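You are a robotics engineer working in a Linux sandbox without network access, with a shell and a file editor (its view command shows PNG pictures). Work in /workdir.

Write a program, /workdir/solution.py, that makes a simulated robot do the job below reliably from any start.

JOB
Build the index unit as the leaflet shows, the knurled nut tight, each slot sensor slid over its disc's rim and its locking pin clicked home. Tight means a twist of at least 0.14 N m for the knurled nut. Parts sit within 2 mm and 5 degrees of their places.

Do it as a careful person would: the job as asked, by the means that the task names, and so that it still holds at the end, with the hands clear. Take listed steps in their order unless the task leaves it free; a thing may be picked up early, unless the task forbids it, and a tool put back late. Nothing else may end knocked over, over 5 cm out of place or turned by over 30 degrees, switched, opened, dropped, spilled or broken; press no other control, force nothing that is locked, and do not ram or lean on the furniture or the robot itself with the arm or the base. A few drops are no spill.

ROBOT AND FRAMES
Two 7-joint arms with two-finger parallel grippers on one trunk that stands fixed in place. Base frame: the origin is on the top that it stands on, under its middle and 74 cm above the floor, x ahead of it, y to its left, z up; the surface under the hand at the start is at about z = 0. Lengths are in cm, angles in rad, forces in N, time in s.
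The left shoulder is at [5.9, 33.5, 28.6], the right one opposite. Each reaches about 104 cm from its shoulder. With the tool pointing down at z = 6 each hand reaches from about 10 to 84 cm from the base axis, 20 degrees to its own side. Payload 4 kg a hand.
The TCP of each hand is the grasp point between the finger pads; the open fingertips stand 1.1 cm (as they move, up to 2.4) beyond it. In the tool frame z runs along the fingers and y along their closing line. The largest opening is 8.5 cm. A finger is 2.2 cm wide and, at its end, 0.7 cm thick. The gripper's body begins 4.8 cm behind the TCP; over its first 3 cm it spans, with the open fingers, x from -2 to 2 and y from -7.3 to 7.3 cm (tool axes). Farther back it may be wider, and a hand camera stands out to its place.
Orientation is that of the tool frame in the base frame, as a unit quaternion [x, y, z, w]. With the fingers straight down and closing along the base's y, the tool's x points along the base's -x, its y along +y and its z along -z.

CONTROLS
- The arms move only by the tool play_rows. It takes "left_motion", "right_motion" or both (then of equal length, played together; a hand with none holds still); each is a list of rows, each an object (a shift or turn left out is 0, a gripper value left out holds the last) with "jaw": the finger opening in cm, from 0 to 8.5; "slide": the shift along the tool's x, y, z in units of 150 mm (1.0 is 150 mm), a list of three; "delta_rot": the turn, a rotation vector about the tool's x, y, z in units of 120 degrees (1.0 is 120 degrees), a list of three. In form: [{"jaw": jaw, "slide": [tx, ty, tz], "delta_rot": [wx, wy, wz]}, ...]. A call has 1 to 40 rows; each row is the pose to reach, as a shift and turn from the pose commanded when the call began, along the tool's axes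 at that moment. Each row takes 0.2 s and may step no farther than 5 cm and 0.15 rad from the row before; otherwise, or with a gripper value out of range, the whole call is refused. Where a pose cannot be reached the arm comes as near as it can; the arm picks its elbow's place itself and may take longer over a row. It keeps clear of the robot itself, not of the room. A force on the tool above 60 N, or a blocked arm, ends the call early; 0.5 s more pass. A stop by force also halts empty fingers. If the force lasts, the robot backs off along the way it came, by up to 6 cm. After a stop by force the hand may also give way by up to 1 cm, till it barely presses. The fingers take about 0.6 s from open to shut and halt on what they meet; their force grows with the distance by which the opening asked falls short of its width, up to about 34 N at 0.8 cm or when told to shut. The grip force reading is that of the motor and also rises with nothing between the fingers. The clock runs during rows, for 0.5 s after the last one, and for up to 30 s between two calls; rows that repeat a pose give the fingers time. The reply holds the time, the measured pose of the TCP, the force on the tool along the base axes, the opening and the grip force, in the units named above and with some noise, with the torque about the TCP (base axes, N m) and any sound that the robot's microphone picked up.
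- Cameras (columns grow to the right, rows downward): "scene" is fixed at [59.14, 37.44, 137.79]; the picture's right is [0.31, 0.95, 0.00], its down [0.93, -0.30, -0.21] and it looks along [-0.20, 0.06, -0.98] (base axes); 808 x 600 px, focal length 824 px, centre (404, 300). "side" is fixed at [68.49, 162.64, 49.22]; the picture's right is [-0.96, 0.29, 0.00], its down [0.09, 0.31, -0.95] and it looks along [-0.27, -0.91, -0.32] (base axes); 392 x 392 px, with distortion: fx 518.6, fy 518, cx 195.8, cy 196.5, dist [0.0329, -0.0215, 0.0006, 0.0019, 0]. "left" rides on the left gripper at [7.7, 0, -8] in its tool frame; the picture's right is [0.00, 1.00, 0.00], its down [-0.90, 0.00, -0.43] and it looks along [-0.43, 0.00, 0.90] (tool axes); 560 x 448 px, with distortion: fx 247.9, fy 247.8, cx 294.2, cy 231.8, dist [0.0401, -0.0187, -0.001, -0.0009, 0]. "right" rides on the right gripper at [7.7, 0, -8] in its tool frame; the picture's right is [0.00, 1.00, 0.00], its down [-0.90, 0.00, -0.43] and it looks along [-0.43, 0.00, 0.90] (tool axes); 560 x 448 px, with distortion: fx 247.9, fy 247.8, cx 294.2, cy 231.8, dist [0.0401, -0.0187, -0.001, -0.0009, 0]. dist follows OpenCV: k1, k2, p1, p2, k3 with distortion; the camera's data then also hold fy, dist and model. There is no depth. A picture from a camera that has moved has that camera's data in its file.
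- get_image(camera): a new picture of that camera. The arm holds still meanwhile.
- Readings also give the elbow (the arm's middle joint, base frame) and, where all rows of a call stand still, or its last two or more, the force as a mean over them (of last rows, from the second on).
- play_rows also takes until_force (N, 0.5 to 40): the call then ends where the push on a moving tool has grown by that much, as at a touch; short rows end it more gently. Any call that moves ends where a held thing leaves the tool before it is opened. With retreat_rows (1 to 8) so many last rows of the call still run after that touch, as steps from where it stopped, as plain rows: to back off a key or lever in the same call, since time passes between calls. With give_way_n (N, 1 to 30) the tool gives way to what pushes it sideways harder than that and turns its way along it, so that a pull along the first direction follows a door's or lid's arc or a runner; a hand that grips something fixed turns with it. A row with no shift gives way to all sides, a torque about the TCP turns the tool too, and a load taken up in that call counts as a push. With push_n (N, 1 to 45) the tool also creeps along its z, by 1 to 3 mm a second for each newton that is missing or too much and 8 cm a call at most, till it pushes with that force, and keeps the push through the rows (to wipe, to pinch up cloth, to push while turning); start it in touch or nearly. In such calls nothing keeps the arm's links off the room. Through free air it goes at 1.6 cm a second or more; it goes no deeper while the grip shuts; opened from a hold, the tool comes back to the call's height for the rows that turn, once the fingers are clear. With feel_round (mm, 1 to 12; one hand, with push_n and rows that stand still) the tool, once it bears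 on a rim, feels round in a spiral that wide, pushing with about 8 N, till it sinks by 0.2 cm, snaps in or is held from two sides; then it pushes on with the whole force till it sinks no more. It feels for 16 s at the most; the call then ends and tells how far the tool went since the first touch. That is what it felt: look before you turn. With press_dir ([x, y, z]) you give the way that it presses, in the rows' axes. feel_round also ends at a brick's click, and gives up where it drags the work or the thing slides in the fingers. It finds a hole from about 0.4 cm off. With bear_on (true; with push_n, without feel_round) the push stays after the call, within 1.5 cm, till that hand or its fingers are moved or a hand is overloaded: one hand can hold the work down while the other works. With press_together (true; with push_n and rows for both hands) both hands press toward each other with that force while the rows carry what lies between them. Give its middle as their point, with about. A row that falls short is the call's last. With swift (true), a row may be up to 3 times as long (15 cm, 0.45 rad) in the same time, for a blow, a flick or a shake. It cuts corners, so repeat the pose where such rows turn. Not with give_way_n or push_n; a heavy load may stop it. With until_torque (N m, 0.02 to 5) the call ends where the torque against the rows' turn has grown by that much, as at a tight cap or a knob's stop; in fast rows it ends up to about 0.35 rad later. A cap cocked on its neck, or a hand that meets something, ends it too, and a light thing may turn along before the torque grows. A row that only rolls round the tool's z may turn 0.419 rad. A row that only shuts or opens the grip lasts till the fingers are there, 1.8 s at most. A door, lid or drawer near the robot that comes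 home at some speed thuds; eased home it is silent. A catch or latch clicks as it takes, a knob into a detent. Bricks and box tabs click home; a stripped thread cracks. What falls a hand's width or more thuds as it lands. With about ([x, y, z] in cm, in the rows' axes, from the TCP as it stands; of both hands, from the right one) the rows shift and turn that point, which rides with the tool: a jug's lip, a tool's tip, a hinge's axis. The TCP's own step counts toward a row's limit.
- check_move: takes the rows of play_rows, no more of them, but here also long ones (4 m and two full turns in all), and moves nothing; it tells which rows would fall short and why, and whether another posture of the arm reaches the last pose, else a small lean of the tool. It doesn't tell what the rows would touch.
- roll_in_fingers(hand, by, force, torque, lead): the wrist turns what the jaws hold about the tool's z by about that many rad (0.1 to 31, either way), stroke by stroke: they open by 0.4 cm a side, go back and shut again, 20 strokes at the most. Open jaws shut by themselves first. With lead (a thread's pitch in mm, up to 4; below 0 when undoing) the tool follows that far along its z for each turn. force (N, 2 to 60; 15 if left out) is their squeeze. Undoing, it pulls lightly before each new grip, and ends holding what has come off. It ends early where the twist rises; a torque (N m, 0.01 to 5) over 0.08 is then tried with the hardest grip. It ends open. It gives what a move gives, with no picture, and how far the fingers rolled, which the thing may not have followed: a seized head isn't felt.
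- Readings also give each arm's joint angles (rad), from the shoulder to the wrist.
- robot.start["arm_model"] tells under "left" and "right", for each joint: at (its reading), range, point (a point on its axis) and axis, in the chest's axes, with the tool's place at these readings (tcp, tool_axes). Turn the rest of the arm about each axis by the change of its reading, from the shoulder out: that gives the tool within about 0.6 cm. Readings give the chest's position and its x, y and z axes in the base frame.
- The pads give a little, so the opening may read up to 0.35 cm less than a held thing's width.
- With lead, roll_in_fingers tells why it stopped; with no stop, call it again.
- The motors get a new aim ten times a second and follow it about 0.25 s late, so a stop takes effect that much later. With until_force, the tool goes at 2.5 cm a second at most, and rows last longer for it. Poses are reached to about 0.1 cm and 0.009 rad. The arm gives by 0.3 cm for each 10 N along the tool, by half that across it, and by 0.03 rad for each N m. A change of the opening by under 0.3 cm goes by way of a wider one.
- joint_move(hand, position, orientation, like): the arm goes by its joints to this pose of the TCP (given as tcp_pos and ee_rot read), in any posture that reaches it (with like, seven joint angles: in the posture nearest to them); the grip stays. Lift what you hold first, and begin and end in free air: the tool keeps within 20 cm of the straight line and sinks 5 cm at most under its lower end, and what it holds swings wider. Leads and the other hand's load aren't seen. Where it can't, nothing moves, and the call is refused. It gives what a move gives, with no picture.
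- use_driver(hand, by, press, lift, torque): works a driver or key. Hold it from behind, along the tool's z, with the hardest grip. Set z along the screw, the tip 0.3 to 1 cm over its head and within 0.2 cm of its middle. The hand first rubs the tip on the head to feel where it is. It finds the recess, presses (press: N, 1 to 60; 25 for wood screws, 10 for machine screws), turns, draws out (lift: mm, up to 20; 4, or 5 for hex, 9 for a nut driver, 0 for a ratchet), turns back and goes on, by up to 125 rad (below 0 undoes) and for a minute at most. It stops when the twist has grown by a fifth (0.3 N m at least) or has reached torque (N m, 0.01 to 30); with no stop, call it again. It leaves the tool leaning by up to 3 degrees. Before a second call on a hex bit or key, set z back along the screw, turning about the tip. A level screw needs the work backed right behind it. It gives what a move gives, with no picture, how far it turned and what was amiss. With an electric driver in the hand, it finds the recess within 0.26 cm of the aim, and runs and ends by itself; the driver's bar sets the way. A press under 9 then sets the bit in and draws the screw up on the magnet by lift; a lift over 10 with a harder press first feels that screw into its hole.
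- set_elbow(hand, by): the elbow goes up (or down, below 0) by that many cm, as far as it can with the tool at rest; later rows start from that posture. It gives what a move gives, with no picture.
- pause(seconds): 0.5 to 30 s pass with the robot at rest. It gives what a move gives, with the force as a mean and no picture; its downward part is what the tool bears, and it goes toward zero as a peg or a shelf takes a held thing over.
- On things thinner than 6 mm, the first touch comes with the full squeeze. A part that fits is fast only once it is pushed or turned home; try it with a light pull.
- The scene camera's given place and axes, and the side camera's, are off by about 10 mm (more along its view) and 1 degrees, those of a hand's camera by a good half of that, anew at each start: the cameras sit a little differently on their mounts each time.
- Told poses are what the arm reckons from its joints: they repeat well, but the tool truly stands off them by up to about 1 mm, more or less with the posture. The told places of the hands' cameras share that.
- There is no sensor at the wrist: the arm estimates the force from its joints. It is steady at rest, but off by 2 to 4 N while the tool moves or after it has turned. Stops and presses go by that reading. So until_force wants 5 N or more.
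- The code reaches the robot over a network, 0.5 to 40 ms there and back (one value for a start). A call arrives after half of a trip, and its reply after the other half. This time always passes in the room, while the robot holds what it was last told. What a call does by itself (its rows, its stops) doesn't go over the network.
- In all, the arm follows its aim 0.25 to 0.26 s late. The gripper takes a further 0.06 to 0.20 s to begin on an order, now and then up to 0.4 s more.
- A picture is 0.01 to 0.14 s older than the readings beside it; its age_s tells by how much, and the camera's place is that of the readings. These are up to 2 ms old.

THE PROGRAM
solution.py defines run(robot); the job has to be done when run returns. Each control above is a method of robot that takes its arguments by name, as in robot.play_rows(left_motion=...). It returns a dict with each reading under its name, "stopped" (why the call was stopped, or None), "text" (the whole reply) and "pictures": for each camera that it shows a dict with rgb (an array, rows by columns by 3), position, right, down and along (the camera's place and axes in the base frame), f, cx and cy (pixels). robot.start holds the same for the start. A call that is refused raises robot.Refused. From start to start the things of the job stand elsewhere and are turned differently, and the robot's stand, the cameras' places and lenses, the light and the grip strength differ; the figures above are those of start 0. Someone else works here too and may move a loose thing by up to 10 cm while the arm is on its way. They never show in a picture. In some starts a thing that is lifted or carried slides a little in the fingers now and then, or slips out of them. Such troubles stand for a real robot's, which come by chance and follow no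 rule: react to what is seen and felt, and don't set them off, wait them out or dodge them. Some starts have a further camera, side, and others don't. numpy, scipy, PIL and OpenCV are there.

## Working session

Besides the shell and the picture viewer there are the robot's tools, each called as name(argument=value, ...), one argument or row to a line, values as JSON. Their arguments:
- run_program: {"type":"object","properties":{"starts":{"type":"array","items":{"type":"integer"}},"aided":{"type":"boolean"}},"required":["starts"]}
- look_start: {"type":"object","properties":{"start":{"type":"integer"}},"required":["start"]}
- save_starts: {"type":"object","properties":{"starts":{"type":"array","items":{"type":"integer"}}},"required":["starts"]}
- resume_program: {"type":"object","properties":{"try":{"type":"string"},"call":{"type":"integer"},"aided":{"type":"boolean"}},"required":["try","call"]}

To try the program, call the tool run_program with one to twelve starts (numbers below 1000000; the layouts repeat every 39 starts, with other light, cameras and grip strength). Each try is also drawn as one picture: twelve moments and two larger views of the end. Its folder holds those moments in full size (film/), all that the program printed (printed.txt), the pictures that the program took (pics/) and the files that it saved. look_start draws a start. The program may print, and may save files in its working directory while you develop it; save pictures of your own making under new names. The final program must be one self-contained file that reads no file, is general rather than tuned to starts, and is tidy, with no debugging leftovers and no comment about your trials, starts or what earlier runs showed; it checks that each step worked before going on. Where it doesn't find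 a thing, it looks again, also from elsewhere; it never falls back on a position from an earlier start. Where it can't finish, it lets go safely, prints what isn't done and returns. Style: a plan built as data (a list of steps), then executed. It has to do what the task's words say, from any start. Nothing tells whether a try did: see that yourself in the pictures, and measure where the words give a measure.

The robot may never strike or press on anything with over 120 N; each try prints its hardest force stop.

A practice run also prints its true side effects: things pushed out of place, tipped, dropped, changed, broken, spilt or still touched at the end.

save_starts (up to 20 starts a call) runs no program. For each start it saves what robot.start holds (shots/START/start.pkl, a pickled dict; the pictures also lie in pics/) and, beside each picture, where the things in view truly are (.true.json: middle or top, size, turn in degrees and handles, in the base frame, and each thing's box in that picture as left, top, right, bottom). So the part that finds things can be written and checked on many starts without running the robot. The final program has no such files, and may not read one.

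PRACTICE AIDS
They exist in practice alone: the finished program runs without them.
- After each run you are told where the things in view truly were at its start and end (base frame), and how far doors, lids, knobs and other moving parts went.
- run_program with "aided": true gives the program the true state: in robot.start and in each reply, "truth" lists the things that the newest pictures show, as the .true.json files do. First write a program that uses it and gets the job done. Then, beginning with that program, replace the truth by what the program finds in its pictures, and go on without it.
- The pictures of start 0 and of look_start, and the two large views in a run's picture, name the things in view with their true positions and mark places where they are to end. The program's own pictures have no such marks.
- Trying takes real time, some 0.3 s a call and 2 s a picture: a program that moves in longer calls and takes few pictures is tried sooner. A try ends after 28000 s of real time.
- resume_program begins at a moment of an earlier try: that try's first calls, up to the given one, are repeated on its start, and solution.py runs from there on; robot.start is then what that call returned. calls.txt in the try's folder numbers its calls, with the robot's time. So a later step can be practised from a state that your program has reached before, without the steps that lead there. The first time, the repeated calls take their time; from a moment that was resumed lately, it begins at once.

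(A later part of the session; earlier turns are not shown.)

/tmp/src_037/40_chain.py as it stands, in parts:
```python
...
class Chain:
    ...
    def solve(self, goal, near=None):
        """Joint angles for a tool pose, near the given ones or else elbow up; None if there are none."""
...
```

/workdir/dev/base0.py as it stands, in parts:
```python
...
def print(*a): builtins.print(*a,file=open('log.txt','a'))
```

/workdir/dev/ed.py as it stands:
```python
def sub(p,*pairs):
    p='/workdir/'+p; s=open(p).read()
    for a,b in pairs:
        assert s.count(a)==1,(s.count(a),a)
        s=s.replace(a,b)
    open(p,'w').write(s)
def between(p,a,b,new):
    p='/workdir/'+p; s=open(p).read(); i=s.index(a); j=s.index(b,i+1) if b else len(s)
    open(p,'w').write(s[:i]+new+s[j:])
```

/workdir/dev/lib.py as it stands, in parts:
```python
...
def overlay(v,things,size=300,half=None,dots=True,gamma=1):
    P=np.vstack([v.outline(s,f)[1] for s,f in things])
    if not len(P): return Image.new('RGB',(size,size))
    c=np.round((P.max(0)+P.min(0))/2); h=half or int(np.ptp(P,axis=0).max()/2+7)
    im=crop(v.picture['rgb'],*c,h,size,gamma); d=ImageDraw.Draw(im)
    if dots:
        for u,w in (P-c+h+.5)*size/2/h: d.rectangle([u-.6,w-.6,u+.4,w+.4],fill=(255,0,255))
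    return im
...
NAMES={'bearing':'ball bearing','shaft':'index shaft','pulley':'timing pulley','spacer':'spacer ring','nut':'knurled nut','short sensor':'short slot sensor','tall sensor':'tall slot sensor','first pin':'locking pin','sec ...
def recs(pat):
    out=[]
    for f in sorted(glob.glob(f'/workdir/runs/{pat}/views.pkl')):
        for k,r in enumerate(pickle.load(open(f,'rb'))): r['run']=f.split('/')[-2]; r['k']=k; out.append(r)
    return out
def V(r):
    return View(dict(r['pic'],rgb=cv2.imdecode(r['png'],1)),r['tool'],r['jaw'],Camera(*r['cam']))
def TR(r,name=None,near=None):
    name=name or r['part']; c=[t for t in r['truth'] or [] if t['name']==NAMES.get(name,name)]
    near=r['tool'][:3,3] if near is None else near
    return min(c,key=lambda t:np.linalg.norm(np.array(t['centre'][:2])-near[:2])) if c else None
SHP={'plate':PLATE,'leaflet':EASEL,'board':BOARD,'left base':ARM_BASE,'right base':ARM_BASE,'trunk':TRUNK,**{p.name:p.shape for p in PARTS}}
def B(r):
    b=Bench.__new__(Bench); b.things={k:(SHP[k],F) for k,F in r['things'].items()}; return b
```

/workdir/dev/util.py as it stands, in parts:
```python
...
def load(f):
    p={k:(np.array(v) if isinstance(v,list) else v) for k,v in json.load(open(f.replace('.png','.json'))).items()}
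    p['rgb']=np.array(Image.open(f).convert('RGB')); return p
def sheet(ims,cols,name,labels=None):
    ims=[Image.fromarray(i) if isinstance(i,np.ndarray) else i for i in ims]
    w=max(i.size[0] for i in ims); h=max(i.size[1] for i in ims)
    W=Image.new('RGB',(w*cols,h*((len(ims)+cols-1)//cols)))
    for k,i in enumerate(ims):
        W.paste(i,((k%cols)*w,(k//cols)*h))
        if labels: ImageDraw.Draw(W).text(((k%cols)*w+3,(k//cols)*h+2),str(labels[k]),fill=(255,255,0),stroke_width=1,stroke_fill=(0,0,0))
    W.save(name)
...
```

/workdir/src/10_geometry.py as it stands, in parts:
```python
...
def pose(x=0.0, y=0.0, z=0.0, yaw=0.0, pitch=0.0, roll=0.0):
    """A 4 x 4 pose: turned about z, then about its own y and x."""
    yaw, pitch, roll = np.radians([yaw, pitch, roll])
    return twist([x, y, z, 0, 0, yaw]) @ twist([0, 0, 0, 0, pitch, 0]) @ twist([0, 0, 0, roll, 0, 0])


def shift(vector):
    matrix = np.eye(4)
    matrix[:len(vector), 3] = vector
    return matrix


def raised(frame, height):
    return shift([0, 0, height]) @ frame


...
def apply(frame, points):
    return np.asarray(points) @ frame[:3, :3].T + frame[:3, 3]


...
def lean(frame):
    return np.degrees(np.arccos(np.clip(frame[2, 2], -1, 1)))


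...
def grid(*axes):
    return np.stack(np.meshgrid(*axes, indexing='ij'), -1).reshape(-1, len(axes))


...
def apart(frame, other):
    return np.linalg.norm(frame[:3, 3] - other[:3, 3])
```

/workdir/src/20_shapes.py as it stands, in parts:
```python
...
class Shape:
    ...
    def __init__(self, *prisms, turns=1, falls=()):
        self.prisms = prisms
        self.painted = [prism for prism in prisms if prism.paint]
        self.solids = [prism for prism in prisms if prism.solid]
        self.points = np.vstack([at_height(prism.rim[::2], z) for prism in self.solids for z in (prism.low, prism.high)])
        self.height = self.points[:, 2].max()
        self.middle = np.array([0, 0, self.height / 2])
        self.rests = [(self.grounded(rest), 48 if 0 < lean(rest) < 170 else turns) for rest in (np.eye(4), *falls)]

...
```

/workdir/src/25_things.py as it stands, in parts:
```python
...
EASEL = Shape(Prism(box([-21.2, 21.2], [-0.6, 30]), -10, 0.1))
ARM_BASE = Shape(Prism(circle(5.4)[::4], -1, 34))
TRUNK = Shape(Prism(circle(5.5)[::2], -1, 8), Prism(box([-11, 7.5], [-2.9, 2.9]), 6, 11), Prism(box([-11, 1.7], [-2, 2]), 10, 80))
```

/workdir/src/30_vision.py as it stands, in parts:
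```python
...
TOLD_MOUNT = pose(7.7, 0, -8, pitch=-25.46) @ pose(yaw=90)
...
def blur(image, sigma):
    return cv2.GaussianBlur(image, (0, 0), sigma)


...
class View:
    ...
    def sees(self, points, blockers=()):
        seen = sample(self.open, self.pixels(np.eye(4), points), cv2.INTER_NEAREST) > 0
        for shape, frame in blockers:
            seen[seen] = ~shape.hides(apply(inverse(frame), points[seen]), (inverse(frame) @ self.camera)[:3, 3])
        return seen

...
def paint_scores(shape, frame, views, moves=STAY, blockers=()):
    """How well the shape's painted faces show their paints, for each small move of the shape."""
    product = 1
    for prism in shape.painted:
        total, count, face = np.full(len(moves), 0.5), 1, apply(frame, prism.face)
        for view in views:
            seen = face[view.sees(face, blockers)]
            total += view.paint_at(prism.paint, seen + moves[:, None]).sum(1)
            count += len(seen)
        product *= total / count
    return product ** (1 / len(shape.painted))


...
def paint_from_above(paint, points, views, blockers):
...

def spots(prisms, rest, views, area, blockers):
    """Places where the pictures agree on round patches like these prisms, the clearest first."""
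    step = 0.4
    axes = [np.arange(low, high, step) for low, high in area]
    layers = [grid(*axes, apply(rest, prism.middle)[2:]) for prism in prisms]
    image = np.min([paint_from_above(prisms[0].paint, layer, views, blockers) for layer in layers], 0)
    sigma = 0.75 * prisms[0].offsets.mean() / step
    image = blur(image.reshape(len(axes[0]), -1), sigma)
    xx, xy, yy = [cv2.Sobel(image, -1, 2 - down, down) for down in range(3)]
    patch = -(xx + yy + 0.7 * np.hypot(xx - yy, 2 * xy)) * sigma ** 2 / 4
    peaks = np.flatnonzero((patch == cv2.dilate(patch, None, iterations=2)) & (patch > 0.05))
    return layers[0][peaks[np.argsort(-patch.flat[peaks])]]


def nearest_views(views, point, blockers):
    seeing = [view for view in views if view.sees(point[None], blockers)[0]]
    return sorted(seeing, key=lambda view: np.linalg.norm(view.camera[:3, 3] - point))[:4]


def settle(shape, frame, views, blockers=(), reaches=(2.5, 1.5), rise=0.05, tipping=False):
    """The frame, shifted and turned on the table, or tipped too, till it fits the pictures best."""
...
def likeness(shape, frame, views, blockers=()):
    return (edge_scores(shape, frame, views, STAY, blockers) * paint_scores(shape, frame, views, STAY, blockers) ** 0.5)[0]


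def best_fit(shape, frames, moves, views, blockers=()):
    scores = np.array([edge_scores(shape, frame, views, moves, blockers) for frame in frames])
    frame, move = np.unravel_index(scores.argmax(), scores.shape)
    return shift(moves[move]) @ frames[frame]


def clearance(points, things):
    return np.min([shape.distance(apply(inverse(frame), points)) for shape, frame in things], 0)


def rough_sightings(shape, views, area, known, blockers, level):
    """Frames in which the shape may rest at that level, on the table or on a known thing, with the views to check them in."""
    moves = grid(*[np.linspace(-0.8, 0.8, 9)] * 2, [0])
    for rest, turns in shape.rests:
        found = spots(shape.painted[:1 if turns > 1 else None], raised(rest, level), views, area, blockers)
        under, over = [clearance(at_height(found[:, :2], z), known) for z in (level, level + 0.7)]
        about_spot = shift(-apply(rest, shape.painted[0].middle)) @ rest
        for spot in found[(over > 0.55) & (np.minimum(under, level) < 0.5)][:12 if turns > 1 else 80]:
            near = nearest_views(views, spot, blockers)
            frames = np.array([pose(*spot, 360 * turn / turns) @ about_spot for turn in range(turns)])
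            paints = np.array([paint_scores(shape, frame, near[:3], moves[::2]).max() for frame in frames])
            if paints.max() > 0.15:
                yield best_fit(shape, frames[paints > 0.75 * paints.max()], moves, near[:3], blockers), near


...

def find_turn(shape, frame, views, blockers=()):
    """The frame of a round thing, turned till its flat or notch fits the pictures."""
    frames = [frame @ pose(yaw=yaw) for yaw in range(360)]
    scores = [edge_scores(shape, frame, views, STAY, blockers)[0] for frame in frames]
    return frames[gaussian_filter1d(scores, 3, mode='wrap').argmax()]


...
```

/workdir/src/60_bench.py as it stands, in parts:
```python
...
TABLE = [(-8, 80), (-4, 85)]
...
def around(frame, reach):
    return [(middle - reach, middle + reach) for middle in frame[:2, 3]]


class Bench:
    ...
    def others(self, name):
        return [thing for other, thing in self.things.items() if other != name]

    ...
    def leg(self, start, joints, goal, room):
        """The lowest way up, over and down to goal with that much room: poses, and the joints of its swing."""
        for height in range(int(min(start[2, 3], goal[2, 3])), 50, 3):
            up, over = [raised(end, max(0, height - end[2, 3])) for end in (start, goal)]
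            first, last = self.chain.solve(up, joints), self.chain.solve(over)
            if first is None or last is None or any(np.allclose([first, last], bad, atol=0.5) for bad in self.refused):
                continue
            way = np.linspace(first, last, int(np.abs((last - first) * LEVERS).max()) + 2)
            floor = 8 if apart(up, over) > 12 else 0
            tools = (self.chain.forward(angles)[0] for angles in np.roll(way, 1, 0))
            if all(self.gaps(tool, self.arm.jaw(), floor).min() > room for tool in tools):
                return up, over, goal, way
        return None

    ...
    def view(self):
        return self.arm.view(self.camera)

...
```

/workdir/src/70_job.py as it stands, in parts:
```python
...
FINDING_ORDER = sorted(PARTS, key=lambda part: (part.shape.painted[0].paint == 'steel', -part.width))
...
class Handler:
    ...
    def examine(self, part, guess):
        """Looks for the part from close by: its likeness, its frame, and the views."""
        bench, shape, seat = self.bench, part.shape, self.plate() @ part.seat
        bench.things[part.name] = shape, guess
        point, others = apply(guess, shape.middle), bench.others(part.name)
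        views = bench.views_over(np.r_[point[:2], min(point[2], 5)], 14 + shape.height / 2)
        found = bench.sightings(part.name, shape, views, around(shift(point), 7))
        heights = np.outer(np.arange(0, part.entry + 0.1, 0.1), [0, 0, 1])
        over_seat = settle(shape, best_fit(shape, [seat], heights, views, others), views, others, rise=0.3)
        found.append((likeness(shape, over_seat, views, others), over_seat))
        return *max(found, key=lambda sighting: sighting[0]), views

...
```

```bash
cd /workdir && cat > /tmp/e5.py <<'E'
exec(open('dev/ed.py').read())
sub('src/60_bench.py',("first, last = self.chain.solve(up, joints), self.chain.solve(over)",
"""first = joints if height <= start[2, 3] and joints is not None else self.chain.solve(up, joints)
            last = self.chain.solve(over)"""))
sub('src/30_vision.py',("seen = face[view.sees(face, blockers)]","seen = face[view.sees(face, blockers if prism.solid else [*blockers, (shape, frame)])]"))
between('src/30_vision.py','def rough_sightings(','def find_turn','''def by_paint(shape, rest, turns, views, area, blockers):
    """Rough frames of the shape, resting so, on the patches of its paint."""
    moves = grid(*[np.linspace(-0.8, 0.8, 9)] * 2, [0])
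    about_spot = shift(-apply(rest, shape.painted[0].middle)) @ rest
    for spot in spots(shape.painted[0], rest, views, area, blockers)[:12]:
        near = nearest_views(views, spot, blockers)[:3]
        frames = np.array([pose(*spot, 360 * turn / turns) @ about_spot for turn in range(turns)])
        paints = np.array([paint_scores(shape, frame, near, moves[::2]).max() for frame in frames])
        if near and paints.max() > 0.15:
            yield best_fit(shape, frames[paints > 0.75 * paints.max()], moves, near, blockers)


def by_edges(shape, rest, turns, views, area, blockers):
    """Rough frames of the shape, resting so: the best in each tile of the area, at each turn."""
    size = 3 if turns == 1 else 10
    moves = grid(*[np.arange(-size / 2, size / 2, 0.25)] * 2, [0])
    middle = apply(rest, shape.middle)
    for tile in grid(*[np.arange(low + size / 2, high, size) for low, high in area], middle[2:]):
        near = nearest_views(views, tile, blockers)[:3]
        for turn in range(turns * bool(near)):
            yield best_fit(shape, [pose(*tile, 360 * turn / turns) @ shift(-middle) @ rest], moves, near, blockers)


def can_rest(shape, frame, known):
    """Whether the shape is borne by the table or a known thing there, and is not inside one."""
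    points = apply(frame, shape.points)
    room = np.minimum(clearance(points, known), points[:, 2])
    return room.min() < 0.5 and np.mean(room < -0.35) < 0.03 and clearance(apply(frame, [shape.middle]), known)[0] > 0.1


def sightings(shape, views, area, known, levels=(0,)):
    """Where the shape may be in that area, apart from the known things: (likeness, frame), the best first."""
    blockers = [(other, frame) for other, frame in known if other in (EASEL, ARM_BASE, TRUNK)]

    def near(frame):
        return nearest_views(views, apply(frame, shape.middle), blockers)

    def score(frame):
        return likeness(shape, frame, near(frame), blockers) * min(len(near(frame)) / 2, 1)

    rough = []
    for rest, turns in shape.rests:
        plain = shape.painted[0].paint == 'steel' or lean(rest) > 0 and not shape.painted[0].solid
        if not (plain and turns > 1 and np.ptp(area[0]) > 15):
            for level in levels:
                rough += (by_edges if plain else by_paint)(shape, raised(rest, level), turns, views, area, blockers)
    found = []
    for frame in sorted((frame for frame in rough if can_rest(shape, frame, known)), key=score)[-12:]:
        frame = settle(shape, frame, near(frame), blockers)
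        found.append((score(frame) * (0.85 if lean(frame) > 1 else 1), frame))
        if any(levels):
            frame = settle(shape, frame, near(frame), blockers, (8, 5, 3, 1.5), rise=0.5, tipping=True)
            found.append((0.75 * score(frame) * can_rest(shape, frame, known), frame))
    return sorted(found, key=lambda sighting: -sighting[0])


''')
sub('src/30_vision.py',('''def spots(prisms, rest, views, area, blockers):
    """Places where the pictures agree on round patches like these prisms, the clearest first."""''','''def spots(prism, rest, views, area, blockers):
    """Places where the pictures agree on a round patch like this prism, the clearest first."""'''),
("""    layers = [grid(*axes, apply(rest, prism.middle)[2:]) for prism in prisms]
    image = np.min([paint_from_above(prisms[0].paint, layer, views, blockers) for layer in layers], 0)
    sigma = 0.75 * prisms[0].offsets.mean() / step
    image = blur(image.reshape(len(axes[0]), -1), sigma)
""","""    layer = grid(*axes, apply(rest, prism.middle)[2:])
    sigma = 0.75 * prism.offsets.mean() / step
    image = blur(paint_from_above(prism.paint, layer, views, blockers).reshape(len(axes[0]), -1), sigma)
"""),("return layers[0][peaks","return layer[peaks"))
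sub('src/20_shapes.py',("48 if 0 <","60 if 0 <"))
sub('src/70_job.py',("around(shift(point), 7)","around(shift(point), 5)"))
E
python3 /tmp/e5.py
cat > dev/t12.py <<'E'
# initial survey: all parts
from lib import *
runs=sorted(glob.glob('/workdir/runs/03[378]*')+glob.glob('/workdir/runs/039_start9'))+sorted(glob.glob('/workdir/runs/0[4-9][0-9]*'))*(len(sys.argv)>3)
for f in runs[int(sys.argv[1])::2]:
    R=recs(f.split('/')[-1]); r=[r for r in R if r['who'][0] not in('look_around','get_bearings')][0]
    vs=[V(dict(q,cam=r['cam'])) for q in R[:9]]; b=B(r); T=[t for q in R[:9] for t in q['truth']]; out=''
    names=sys.argv[2].split(',') if sys.argv[2]!='all' else [p.name for p in FINDING_ORDER]
    for n in names: b.things.pop(n,None)
    for n in names:
        t0=time.time(); S=sightings(SHP[n],vs,TABLE,b.others(n))
        ok=[any(np.linalg.norm(apply(F,SHP[n].middle+[.95*('sensor' in n),0,0])-t['centre'])<.5 for t in T if t['name']==NAMES.get(n,n)) for s,F in S]
        b.things[n]=SHP[n],S[0][1]; g=max([s for (s,F),o in zip(S,ok) if o]+[0]); bad=[(s,F) for (s,F),o in zip(S,ok) if not o]+[(0,np.eye(4))]
        if len(names)<4 or g<bad[0][0]+.15: out+=f' | {n[:5]} {g:.2f} vs {bad[0][0]:.2f} {bad[0][1][:2,3].round()} l{lean(bad[0][1]):.0f} {time.time()-t0:.0f}s'
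    print(r['run'],out,flush=True)
E
(python3 dev/t12.py 0 'slotted disc,shaft' > /tmp/o0 & python3 dev/t12.py 1 'slotted disc,shaft' > /tmp/o1; wait); cat /tmp/o0 /tmp/o1
```

```text
033_start20  | slott 0.48 vs 0.16 [-6. 19.] l180 40s | shaft 0.36 vs 0.17 [71. 51.] l0 24s
037_start0  | slott 0.45 vs 0.16 [-6. 19.] l180 58s | shaft 0.40 vs 0.14 [53. 53.] l0 23s
037_start17  | slott 0.41 vs 0.14 [68.  9.] l180 43s | shaft 0.51 vs 0.15 [25. 22.] l0 25s
037_start30  | slott 0.44 vs 0.14 [-8. 16.] l180 39s | shaft 0.25 vs 0.13 [47. 56.] l0 21s
037_start35  | slott 0.39 vs 0.12 [20. -3.] l180 37s | shaft 0.40 vs 0.15 [73. 29.] l0 22s
037_start4  | slott 0.45 vs 0.13 [-5. 19.] l180 38s | shaft 0.46 vs 0.12 [28. 28.] l0 23s
033_start25  | slott 0.45 vs 0.11 [-7. 17.] l180 38s | shaft 0.35 vs 0.15 [48. 57.] l0 22s
037_start13  | slott 0.46 vs 0.21 [55. 38.] l180 44s | shaft 0.36 vs 0.12 [55. 37.] l0 25s
037_start29  | slott 0.42 vs 0.12 [42. 29.] l0 43s | shaft 0.46 vs 0.13 [39. 32.] l0 26sTraceback (most recent call last):
  File "/workdir/dev/t12.py", line 5, in <module>
    R=recs(f.split('/')[-1]); r=[r for r in R if r['who'][0] not in('look_around','get_bearings')][0]
                                ~~~~~~~~~~~~~~~~~~~~~~~~~~~~~~~~~~~~~~~~~~~~~~~~~~~~~~~~~~~~~~~~~~^^^
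IndexError: list index out of range
Traceback (most recent call last):
  File "/workdir/dev/t12.py", line 5, in <module>
    R=recs(f.split('/')[-1]); r=[r for r in R if r['who'][0] not in('look_around','get_bearings')][0]
                                                 ~~~~~~~~^^^
IndexError: list index out of range
```

```bash
cd /workdir && cat > /tmp/e6.py <<'E'
exec(open('dev/ed.py').read())
sub('src/30_vision.py',("if not (plain and turns > 1 and np.ptp","if not (plain and lean(rest) > 0 and np.ptp"),("size = 3 if turns == 1 else 10","size = 5 if turns == 1 else 10"))
sub('dev/t12.py',("sorted(glob.glob('/workdir/runs/03[378]*')+glob.glob('/workdir/runs/039_start9'))+sorted(glob.glob('/workdir/runs/0[4-9][0-9]*'))*(len(sys.argv)>3)","[f[:-10] for f in sorted(glob.glob(f'/workdir/runs/{sys.argv[3]}/views.pkl'))]"))
E
python3 /tmp/e6.py; cat > dev/par.sh <<'E'
#!/bin/bash
s=$1; shift; cd /workdir; export OMP_NUM_THREADS=1 OPENBLAS_NUM_THREADS=1
python3 dev/$s 0 "$@" > /tmp/o0 2>&1 & python3 dev/$s 1 "$@" > /tmp/o1 2>&1; wait; cat /tmp/o0 /tmp/o1
E
chmod +x dev/par.sh; dev/par.sh t12.py 'slotted disc,shaft' '038*'
cat > dev/t13.py <<'E'
# close pairs on fallen parts
from lib import *
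cases=[]
for f in sorted(glob.glob(f'/workdir/runs/{sys.argv[2]}/views.pkl')):
    R=recs(f.split('/')[-2])
    for a,c in zip(R,R[1:]):
        t=a['part'] and TR(a)
        if t and a['who']==c['who'] and abs(apart(a['tool'],c['tool'])-10)<.3 and (t['tilt']>5 or t['foot_top_z'][0]>.4):
            C=(a['tool']+c['tool'])/2@TOLD_MOUNT
            if C[2,3]<26 and np.linalg.norm(C[:2,3]-t['centre'][:2])<6: cases.append((a,c,t))
ims=[]; seen=set(); k=0
for a,c,t in cases:
    key=(a['run'],tuple(t['centre']))
    if key in seen: continue
    seen.add(key); k+=1
    if k%2!=int(sys.argv[1]): continue
    b=B(a); n=a['part']; S=SHP[n]; vs=[V(a),V(c)]; t0=time.time(); found=b.sightings(n,S,vs,around(shift(np.array(t['centre'])+[1.1,-.9,0]),5))
    err=lambda F:apply(F,S.middle+[.95*('sensor' in n),0,0])-t['centre']
    s,F=(found+[(0,shift(t['centre']))])[0]; alt=[x for x in found if apart(x[1],F)>.8 or abs(lean(x[1])-lean(F))>30]+[(0,F)]
    print(a['run'][:3]+a['run'][9:],a['n'],n,'true t',t['tilt'],'z',t['centre'][2],'| %.2f'%s,err(F).round(1),'l%.0f'%lean(F),'alt %.2f l%.0f'%(alt[0][0],lean(alt[0][1])),'%.0fs'%(time.time()-t0),flush=True)
    ims.append(overlay(vs[0],[(S,F)],size=160))
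pickle.dump(ims,open(f'/tmp/ims{sys.argv[1]}.pkl','wb'))
E
cat > dev/sheet.py <<'E'
from lib import *
sheet(sum([pickle.load(open(f'/tmp/ims{i}.pkl','rb')) for i in (0,1)],[]),8,'/tmp/a.png')
E
dev/par.sh t13.py '03[89]*'; python3 dev/sheet.py
```

```text
Traceback (most recent call last):
  File "/workdir/dev/t12.py", line 5, in <module>
    R=recs(f.split('/')[-1]); r=[r for r in R if r['who'][0] not in('look_around','get_bearings')][0]
                                                 ~~~~~~~~^^^
IndexError: list index out of range
Traceback (most recent call last):
  File "/workdir/dev/t12.py", line 5, in <module>
    R=recs(f.split('/')[-1]); r=[r for r in R if r['who'][0] not in('look_around','get_bearings')][0]
                                                 ~~~~~~~~^^^
IndexError: list index out of range
0382 65 bearing true t 180 z 0.8 | 0.84 [0. 0. 0.] l0 alt 0.19 l90 3s
0385 61 bearing true t 90 z 1.6 | 0.30 [ 0.3 -0.3 -0.3] l96 alt 0.14 l90 24s
0392 203 slotted disc true t 21 z 1.5 | 0.33 [-0.1  0.  -0.3] l180 alt 0.32 l21 6s
0392 331 nut true t 180 z 0.7 | 0.46 [ 0.2 -0.1 -0. ] l0 alt 0.41 l180 5s
0392 380 tall sensor true t 90 z 1.0 | 0.45 [-0.   0.1 -0. ] l90 alt 0.18 l115 27s
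0395 108 shaft true t 96 z 0.9 | 0.31 [-0.1 -0.1  0. ] l94 alt 0.15 l96 50s
0395 223 spacer true t 90 z 1.0 | 0.48 [ 0.  -0.1 -0. ] l90 alt 0.28 l0 3s
0395 295 nut true t 90 z 1.3 | 0.36 [ 0.  -0.1 -0. ] l90 alt 0.25 l0 6s
0395 353 tall sensor true t 101 z 1.4 | 0.32 [-0.1  0.1  0.2] l94 alt 0.24 l90 23s
0395 378 first pin true t 89 z 1.9 | 0.35 [0.1 0.  0.2] l88 alt 0.23 l90 5s
0396 105 shaft true t 96 z 0.9 | 0.31 [-0.1 -0.4 -0.1] l101 alt 0.30 l96 39s
0399 165 pulley true t 180 z 0.9 | 0.79 [-0.   0.1 -0.1] l0 alt 0.15 l90 0s
0381 63 bearing true t 13 z 2.3 | 0.71 [ 0.1 -0.2 -0.2] l0 alt 0.19 l90 26s
0383 62 bearing true t 91 z 1.7 | 0.38 [-0.1  0.  -0.1] l90 alt 0.26 l90 22s
0391 86 bearing true t 90 z 1.6 | 0.27 [ 0. -0. -0.] l90 alt 0.14 l90 23s
0392 248 spacer true t 180 z 0.5 | 0.83 [-0.1  0.  -0.1] l0 alt 0.27 l90 0s
0392 357 short sensor true t 100 z 2.2 | 0.42 [-0.1 -0.1  0. ] l100 alt 0.28 l114 22s
0395 64 bearing true t 90 z 1.6 | 0.30 [ 0. -0. -0.] l90 alt 0.10 l87 23s
0395 153 pulley true t 64 z 3.9 | 0.26 [ 0.1 -0.5 -0.4] l0 alt 0.26 l90 3s
0395 268 home disc true t 20 z 1.5 | 0.37 [-0.  -0.  -0.1] l21 alt 0.31 l180 2s
0395 329 short sensor true t 90 z 1.1 | 0.41 [ 0.  -0.1 -0.1] l90 alt 0.16 l96 25s
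0395 359 first pin true t 88 z 0.7 | 0.35 [0.1 0.  0.1] l88 alt 0.09 l0 4s
0395 403 second pin true t 88 z 0.7 | 0.34 [-0.1 -0.  -0.1] l83 alt 0.13 l173 3s
0399 120 shaft true t 0 z 6.3 | 0.36 [ 0.1  0.  -0.3] l0 alt 0.15 l96 48s
```

View /tmp/a.png

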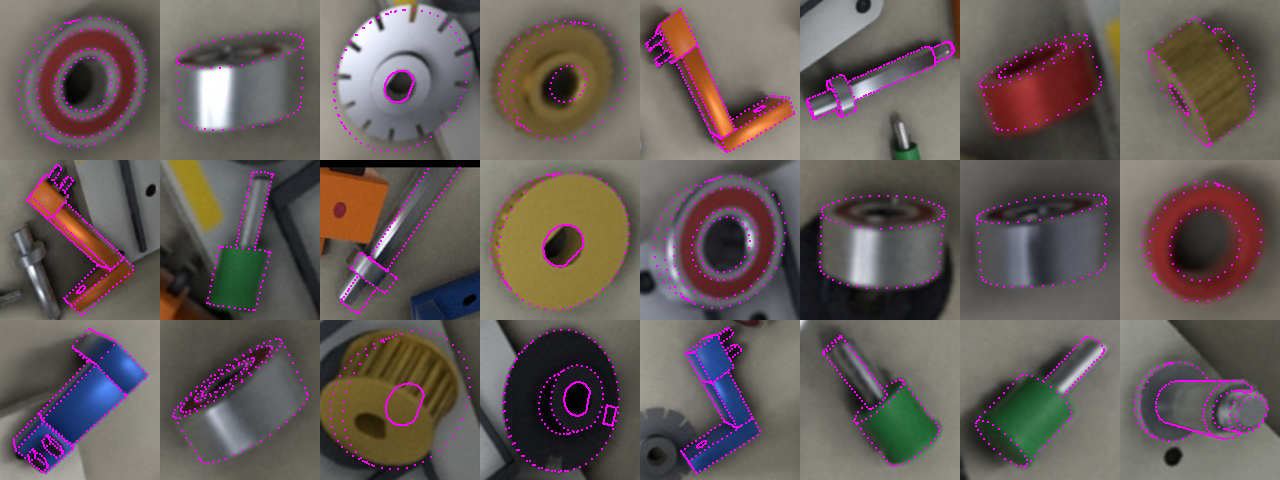

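```bash
cd /workdir && wc -l src/*.py && cat dev/build.sh
```

```text
   84 src/10_geometry.py
   93 src/20_shapes.py
   55 src/25_things.py
   41 src/28_hand.py
  334 src/30_vision.py
   75 src/40_chain.py
   99 src/50_arm.py
  186 src/60_bench.py
  533 src/70_job.py
 1500 total
#!/bin/bash
# build.sh final | build.sh "python settings"
cd /workdir
if [ "$1" = final ]; then cat src/*.py > solution.py; else (cat src/*.py dev/wrap.py; echo "$1") > solution.py; fi
python3 -c "import solution" && wc -l solution.py; rm -rf __pycache__
```

```bash
cd /workdir && cat src/10_geometry.py src/20_shapes.py src/25_things.py src/28_hand.py
```

```text
from contextlib import suppress
from functools import lru_cache
from typing import NamedTuple

import cv2
import numpy as np
from scipy.ndimage import gaussian_filter1d, median_filter
from scipy.optimize import least_squares
from scipy.spatial.transform import Rotation


# ---------------------------------------------------------------- geometry

def pose(x=0.0, y=0.0, z=0.0, yaw=0.0, pitch=0.0, roll=0.0):
    """A 4 x 4 pose: turned about z, then about its own y and x."""
    yaw, pitch, roll = np.radians([yaw, pitch, roll])
    return twist([x, y, z, 0, 0, yaw]) @ twist([0, 0, 0, 0, pitch, 0]) @ twist([0, 0, 0, roll, 0, 0])


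def shift(vector):
    matrix = np.eye(4)
    matrix[:len(vector), 3] = vector
    return matrix


def raised(frame, height):
    return shift([0, 0, height]) @ frame


def twist(vector):
    """The pose for a shift and a rotation vector (rad), six numbers in all."""
    matrix = shift(vector[:3])
    matrix[:3, :3] = cv2.Rodrigues(np.array(vector[3:], float))[0]
    return matrix


def untwist(frame):
    return np.r_[frame[:3, 3], Rotation.from_matrix(frame[:3, :3]).as_rotvec()]


def inverse(frame):
    return np.linalg.inv(frame)


def apply(frame, points):
    return np.asarray(points) @ frame[:3, :3].T + frame[:3, 3]


def heading(vector):
    return np.degrees(np.arctan2(vector[1], vector[0]))


def lean(frame):
    return np.degrees(np.arccos(np.clip(frame[2, 2], -1, 1)))


def wrap(angle, period=360):
    return (angle + period / 2) % period - period / 2


def tool_pose(point, yaw, tilt=0.0):
    """Fingers down and the camera looking toward yaw; tilt swings the fingers that way too."""
    return pose(*point, yaw, 180 - tilt)


def grid(*axes):
    return np.stack(np.meshgrid(*axes, indexing='ij'), -1).reshape(-1, len(axes))


def at_height(points, height):
    return np.c_[points, np.full(len(points), height)]


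def unit(angles):
    return np.stack([np.cos(angles), np.sin(angles)], -1)


def turned(frame, centre, angle):
    """The frame after a turn about the upright line through centre."""
    return pose(*centre[:3], angle) @ shift(-centre[:3]) @ frame


def apart(frame, other):
    return np.linalg.norm(frame[:3, 3] - other[:3, 3])


# ------------------------------------------------------------------ shapes

def circle(radius, x=0.0, y=0.0, flat=None):
    """A round polygon; flat cuts it off that far from its middle, on the -y side."""
    cut = np.arccos(flat / radius) if flat else np.pi / 32
    angles = np.linspace(cut, 2 * np.pi - cut, 32)
    return np.c_[x + radius * np.sin(angles), y - radius * np.cos(angles)]


def box(xs, ys):
    (left, right), (front, back) = sorted(xs), sorted(ys)
    return np.array([[left, front], [right, front], [right, back], [left, back]], float)


class Prism:
    """An upright prism over a convex polygon; with no height, a mark on a face."""

    def __init__(self, corners, low, high=None, paint=None, detail=1, hole=False):
        self.corners, self.paint = corners, paint
        self.solid = high is not None and not hole
        self.low, self.high = low, low if high is None else high
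        sides = np.roll(corners, -1, 0) - corners
        lengths = np.linalg.norm(sides, axis=1)
        sides /= lengths[:, None]
        self.normals = sides[:, ::-1] * [1, -1]
        self.offsets = np.sum(self.normals * corners, 1)
        self.sharp = np.sum(sides * np.roll(sides, 1, 0), 1) < 0.9
        self.spacing = 0.08 * np.sqrt(lengths.sum())
        run = np.arange(0.5, detail * lengths.sum() / self.spacing) * self.spacing / detail
        side = np.searchsorted(np.cumsum(lengths), run)
        self.rim = corners[side] + sides[side] * (run - (np.cumsum(lengths) - lengths)[side])[:, None]
        self.rim_ways = sides[side]
        self.middle = np.r_[self.rim.mean(0), (self.low + self.high) / 2]
        self.face = at_height(self.rim - self.spacing * self.normals[side], max(self.middle[2], self.high - 0.3))

    def edges(self, eye):
        """Points on the edges and the silhouette, and the way that each edge runs."""
        levels = {self.low, self.high}
        facing = self.normals @ eye[:2] > self.offsets
        posts = self.corners[self.sharp | (facing != np.roll(facing, 1))]
        heights = np.arange(self.low + self.spacing / 2, self.high, self.spacing)
        points = [at_height(self.rim, z) for z in levels] + [at_height(posts, z) for z in heights]
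        ways = [at_height(self.rim_ways, 0)] * len(levels) + [at_height(0 * posts, 1)] * len(heights)
        return np.hstack([np.vstack(points), np.vstack(ways)])

    def hides(self, points, eye):
        normals = np.vstack([at_height(self.normals, 0), [0, 0, 1], [0, 0, -1]])
        room = np.r_[self.offsets, self.high, -self.low] - 0.01 - points @ normals.T
        rate = (eye - points) @ normals.T + 1e-9
        share = room / rate
        return np.where(rate < 0, share, 0).max(1) < np.where(rate > 0, share, 1).min(1)

    def distance(self, points):
        beside = (points[:, :2] @ self.normals.T - self.offsets).max(1)
        beyond = np.maximum(points[:, 2] - self.high, self.low - points[:, 2])
        return np.where(np.minimum(beside, beyond) > 0, np.hypot(beside, beyond), np.maximum(beside, beyond))


class Shape:
    """A body made of prisms. It is looked for by the first painted one.

    turns: how many headings it takes to tell it from afar; falls: the ways that it can lie."""

    def __init__(self, *prisms, turns=1, falls=()):
        self.prisms = prisms
        self.painted = [prism for prism in prisms if prism.paint]
        self.solids = [prism for prism in prisms if prism.solid]
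        self.points = np.vstack([at_height(prism.rim[::2], z) for prism in self.solids for z in (prism.low, prism.high)])
        self.height = self.points[:, 2].max()
        self.middle = np.array([0, 0, self.height / 2])
        self.rests = [(self.grounded(rest), 60 if 0 < lean(rest) < 170 else turns) for rest in (np.eye(4), *falls)]

    def heights(self, frame):
        return apply(frame, self.points)[:, 2]

    def grounded(self, frame):
        return raised(frame, -self.heights(frame).min())

    def hides(self, points, eye):
        return np.any([prism.hides(points, eye) for prism in self.solids], 0)

    def outline(self, eye):
        edges = np.vstack([prism.edges(eye) for prism in self.prisms])
        return np.hsplit(edges[~self.hides(edges[:, :3], eye)], 2)

    def distance(self, points):
        """How far the points are from the body; beyond 3 cm, just that."""
        near = np.all((points > self.points.min(0) - 3) & (points < self.points.max(0) + 3), 1)
        distances = np.full(len(points), 3.0)
        distances[near] = np.min([prism.distance(points[near]) for prism in self.solids], 0)
        return distances


def slot(angle, width, inner):
    corners = at_height(box([inner, 2.6], [-width / 2, width / 2]), 0)
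    return apply(pose(yaw=angle), corners)[:, :2]


def disc(paint, *cuts):
    return Shape(Prism(circle(2.74), 0, 0.2, paint), Prism(circle(1.2), 0.2, 1.1),
                 Prism(D_BORE, 0, 1.1, detail=3, hole=True),
                 *[Prism(cut, 0.2, detail=2 / len(cuts) ** 0.3) for cut in cuts], falls=[UPSIDE_DOWN])


def sensor(paint, top):
    """About the foot of its post; the fork points to -x."""
    prong = box([-1.55, -0.75], [-0.4, 0.4])
    on_back, on_fork = pose(pitch=heading([-3.1, top - 1])), pose(pitch=-heading([1.1, top - 1.45]))
    return Shape(Prism(box([-0.75, 0.45], [-1, 1]), top - 1.75, top, paint),
                 Prism(box([-0.45, 0.45], [-1, 1]), 1, top - 1.75),
                 Prism(box([-0.45, 3.55], [-1, 1]), 0, 1, paint), Prism(circle(0.3, 2.37), 1),
                 Prism(prong, top - 1.45, top - 1.1), Prism(prong, top - 0.55, top - 0.2),
                 turns=60, falls=[pose(roll=90), pose(roll=-90), on_back, on_fork])


ON_SIDE, UPSIDE_DOWN = pose(pitch=90), pose(pitch=180)
D_BORE = circle(0.61, flat=0.49)
PLATE = Shape(
    Prism(circle(2.3), 1.2, 2.45, 'dark'), Prism(box([-9.76, 9.76], [-3.58, 3.58]), 0, 1.2),
    Prism(circle(1.65), 2.45), Prism(box([-2.6, 2.6], [-3.37, -2.7]), 1.2, paint='gold'),
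    *[Prism(circle(0.35, *at), 1.27) for at in grid([-8.8, 8.8], [-2.7, 2.7])],
    *[Prism(circle(0.3, x), 1.2) for x in (-6.08, 6.08)],
    *[Prism(box([2.7 * x, 3.28 * x], [-1.42, 1.42]), 1.2, 1.6) for x in (-1, 1)],
    *[Prism(box([3.28 * x, 9.36 * x], [1.05 * y, 1.42 * y]), 1.2, 1.42) for x, y in grid([-1, 1], [-1, 1])],
    turns=120)
BOARD = Shape(Prism(circle(0.6), 2.2, paint='dark'), Prism(box([-2.1, 10.9], [-2.8, 2.8]), 0, 2.2),
              Prism(circle(0.3, 5), 2.2), Prism(circle(0.3, 8.8), 2.2), turns=120)
BEARING = Shape(Prism(circle(1.33), 1.6, paint='red'), Prism(circle(1.58), 0, 1.6),
                Prism(circle(0.86), 1.6), Prism(circle(0.66), 1.6), falls=[ON_SIDE])
SHAFT = Shape(Prism(circle(1.1), 1.5, 2.3, 'steel'), Prism(circle(0.6), 0, 1.5),
              Prism(circle(0.6, flat=0.44), 2.3, 7.0, detail=2), Prism(circle(0.39), 7.0, 8.05, 'steel'), Prism(circle(0.3), 8.2),
              falls=[pose(pitch=96)])
PULLEY = Shape(Prism(circle(2), 0, 1.8, 'gold'), Prism(D_BORE, 1.8, detail=3), falls=[ON_SIDE])
SLOTTED_DISC = disc('steel', *[slot(angle, 0.2, 2.27) for angle in range(0, 360, 30)])
SPACER = Shape(Prism(circle(1), 0.06, 0.94, 'red'), Prism(circle(0.63), 0.94), falls=[ON_SIDE])
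HOME_DISC = disc('black', slot(-90, 0.75, 2.1))
NUT = Shape(Prism(circle(1.28), 0.3, 1.4, 'gold'), Prism(circle(0.8), 0, 0.3),
            Prism(circle(0.4), 1.4), Prism(circle(0.4), 0), falls=[ON_SIDE, UPSIDE_DOWN])
TALL_SENSOR, SHORT_SENSOR = sensor('orange', 7.75), sensor('blue', 5.65)
PIN = Shape(Prism(circle(0.75), 1.95, 3.58, 'green'), Prism(circle(0.28), 0, 1.95),
            falls=[pose(pitch=88), UPSIDE_DOWN])
LEAFLET = Shape(Prism(box([-21, 21], [0, 29.7]), -0.05, 0), Prism(box([-10.1, 10.1], [0.8, 26.6]), 0),
                Prism(box([-20.2, 20.2], [9.4, 18]), 0))
EASEL = Shape(Prism(box([-21.2, 21.2], [-0.6, 30]), -10, 0.1))
ARM_BASE = Shape(Prism(circle(5.4)[::4], -1, 34))
TRUNK = Shape(Prism(circle(5.5)[::2], -1, 8), Prism(box([-11, 7.5], [-2.9, 2.9]), 6, 11), Prism(box([-11, 1.7], [-2, 2]), 10, 80))


# -------------------------------------------------------------------- hand

def fingertip(jaw):
    """How far the fingertips stand beyond the TCP; they swing on links."""
    return np.sqrt(5.75 ** 2 - (jaw / 2 - 0.55) ** 2) - 3.33


def section(xs, ys, z):
    return at_height(grid(xs, ys), z)


def fingers(jaw):
    """Both fingers in the tool's frame, as blocks of eight corners."""
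    inner, tip = jaw / 2, fingertip(jaw)
    profile = [(1.1, inner, inner + 0.75, tip), (1.1, inner, inner + 1.4, tip - 3.75),
               (1.95, inner + 0.3, inner + 3.1, tip - 5.3), (2, jaw / 4, 6.8, -6.4)]
    return [np.vstack([section([-x, x], [side * near, side * far], z) for x, near, far, z in ends])
            for side in (-1, 1) for ends in zip(profile, profile[1:])]


def block(xs, ys, zs):
    return grid(zs, xs, ys)[:, [1, 2, 0]]


PALM = block([-2.2, 2.2], [-6.8, 6.8], [-6.9, -10])
HOUSINGS = [block([-3.8, 3.8], [-4.2, 4.2], [-7.8, -36]), block([3.5, 10.6], [-2, 2], [-7.6, -12.5]),
            block([-6.3, 0], [-3, 3], [-9.5, -14]), block([0, 8.5], [-4.5, 4.5], [-15, -19])]


@lru_cache
def hand_points(jaw):
    """Points that fill the hand, each with the distance that it is to keep from things."""
    filled = []
    for corners in fingers(jaw) + [PALM] + HOUSINGS:
        spacing = min(0.3 + 0.12 * (fingertip(jaw) - corners[:, 2].mean()), 2)
        shares = [np.linspace([1, 0], [0, 1], int(size / spacing) + 2) for size in np.ptp(corners, axis=0)[[2, 0, 1]]]
        filled.append(np.einsum('ai,bj,ck,ijkd', *shares, corners.reshape(2, 2, 2, 3)).reshape(-1, 3))
    points = np.vstack(filled)
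    return np.c_[points, np.minimum(0.03 + 0.05 * (fingertip(jaw) - points[:, 2]), 0.6)]
```

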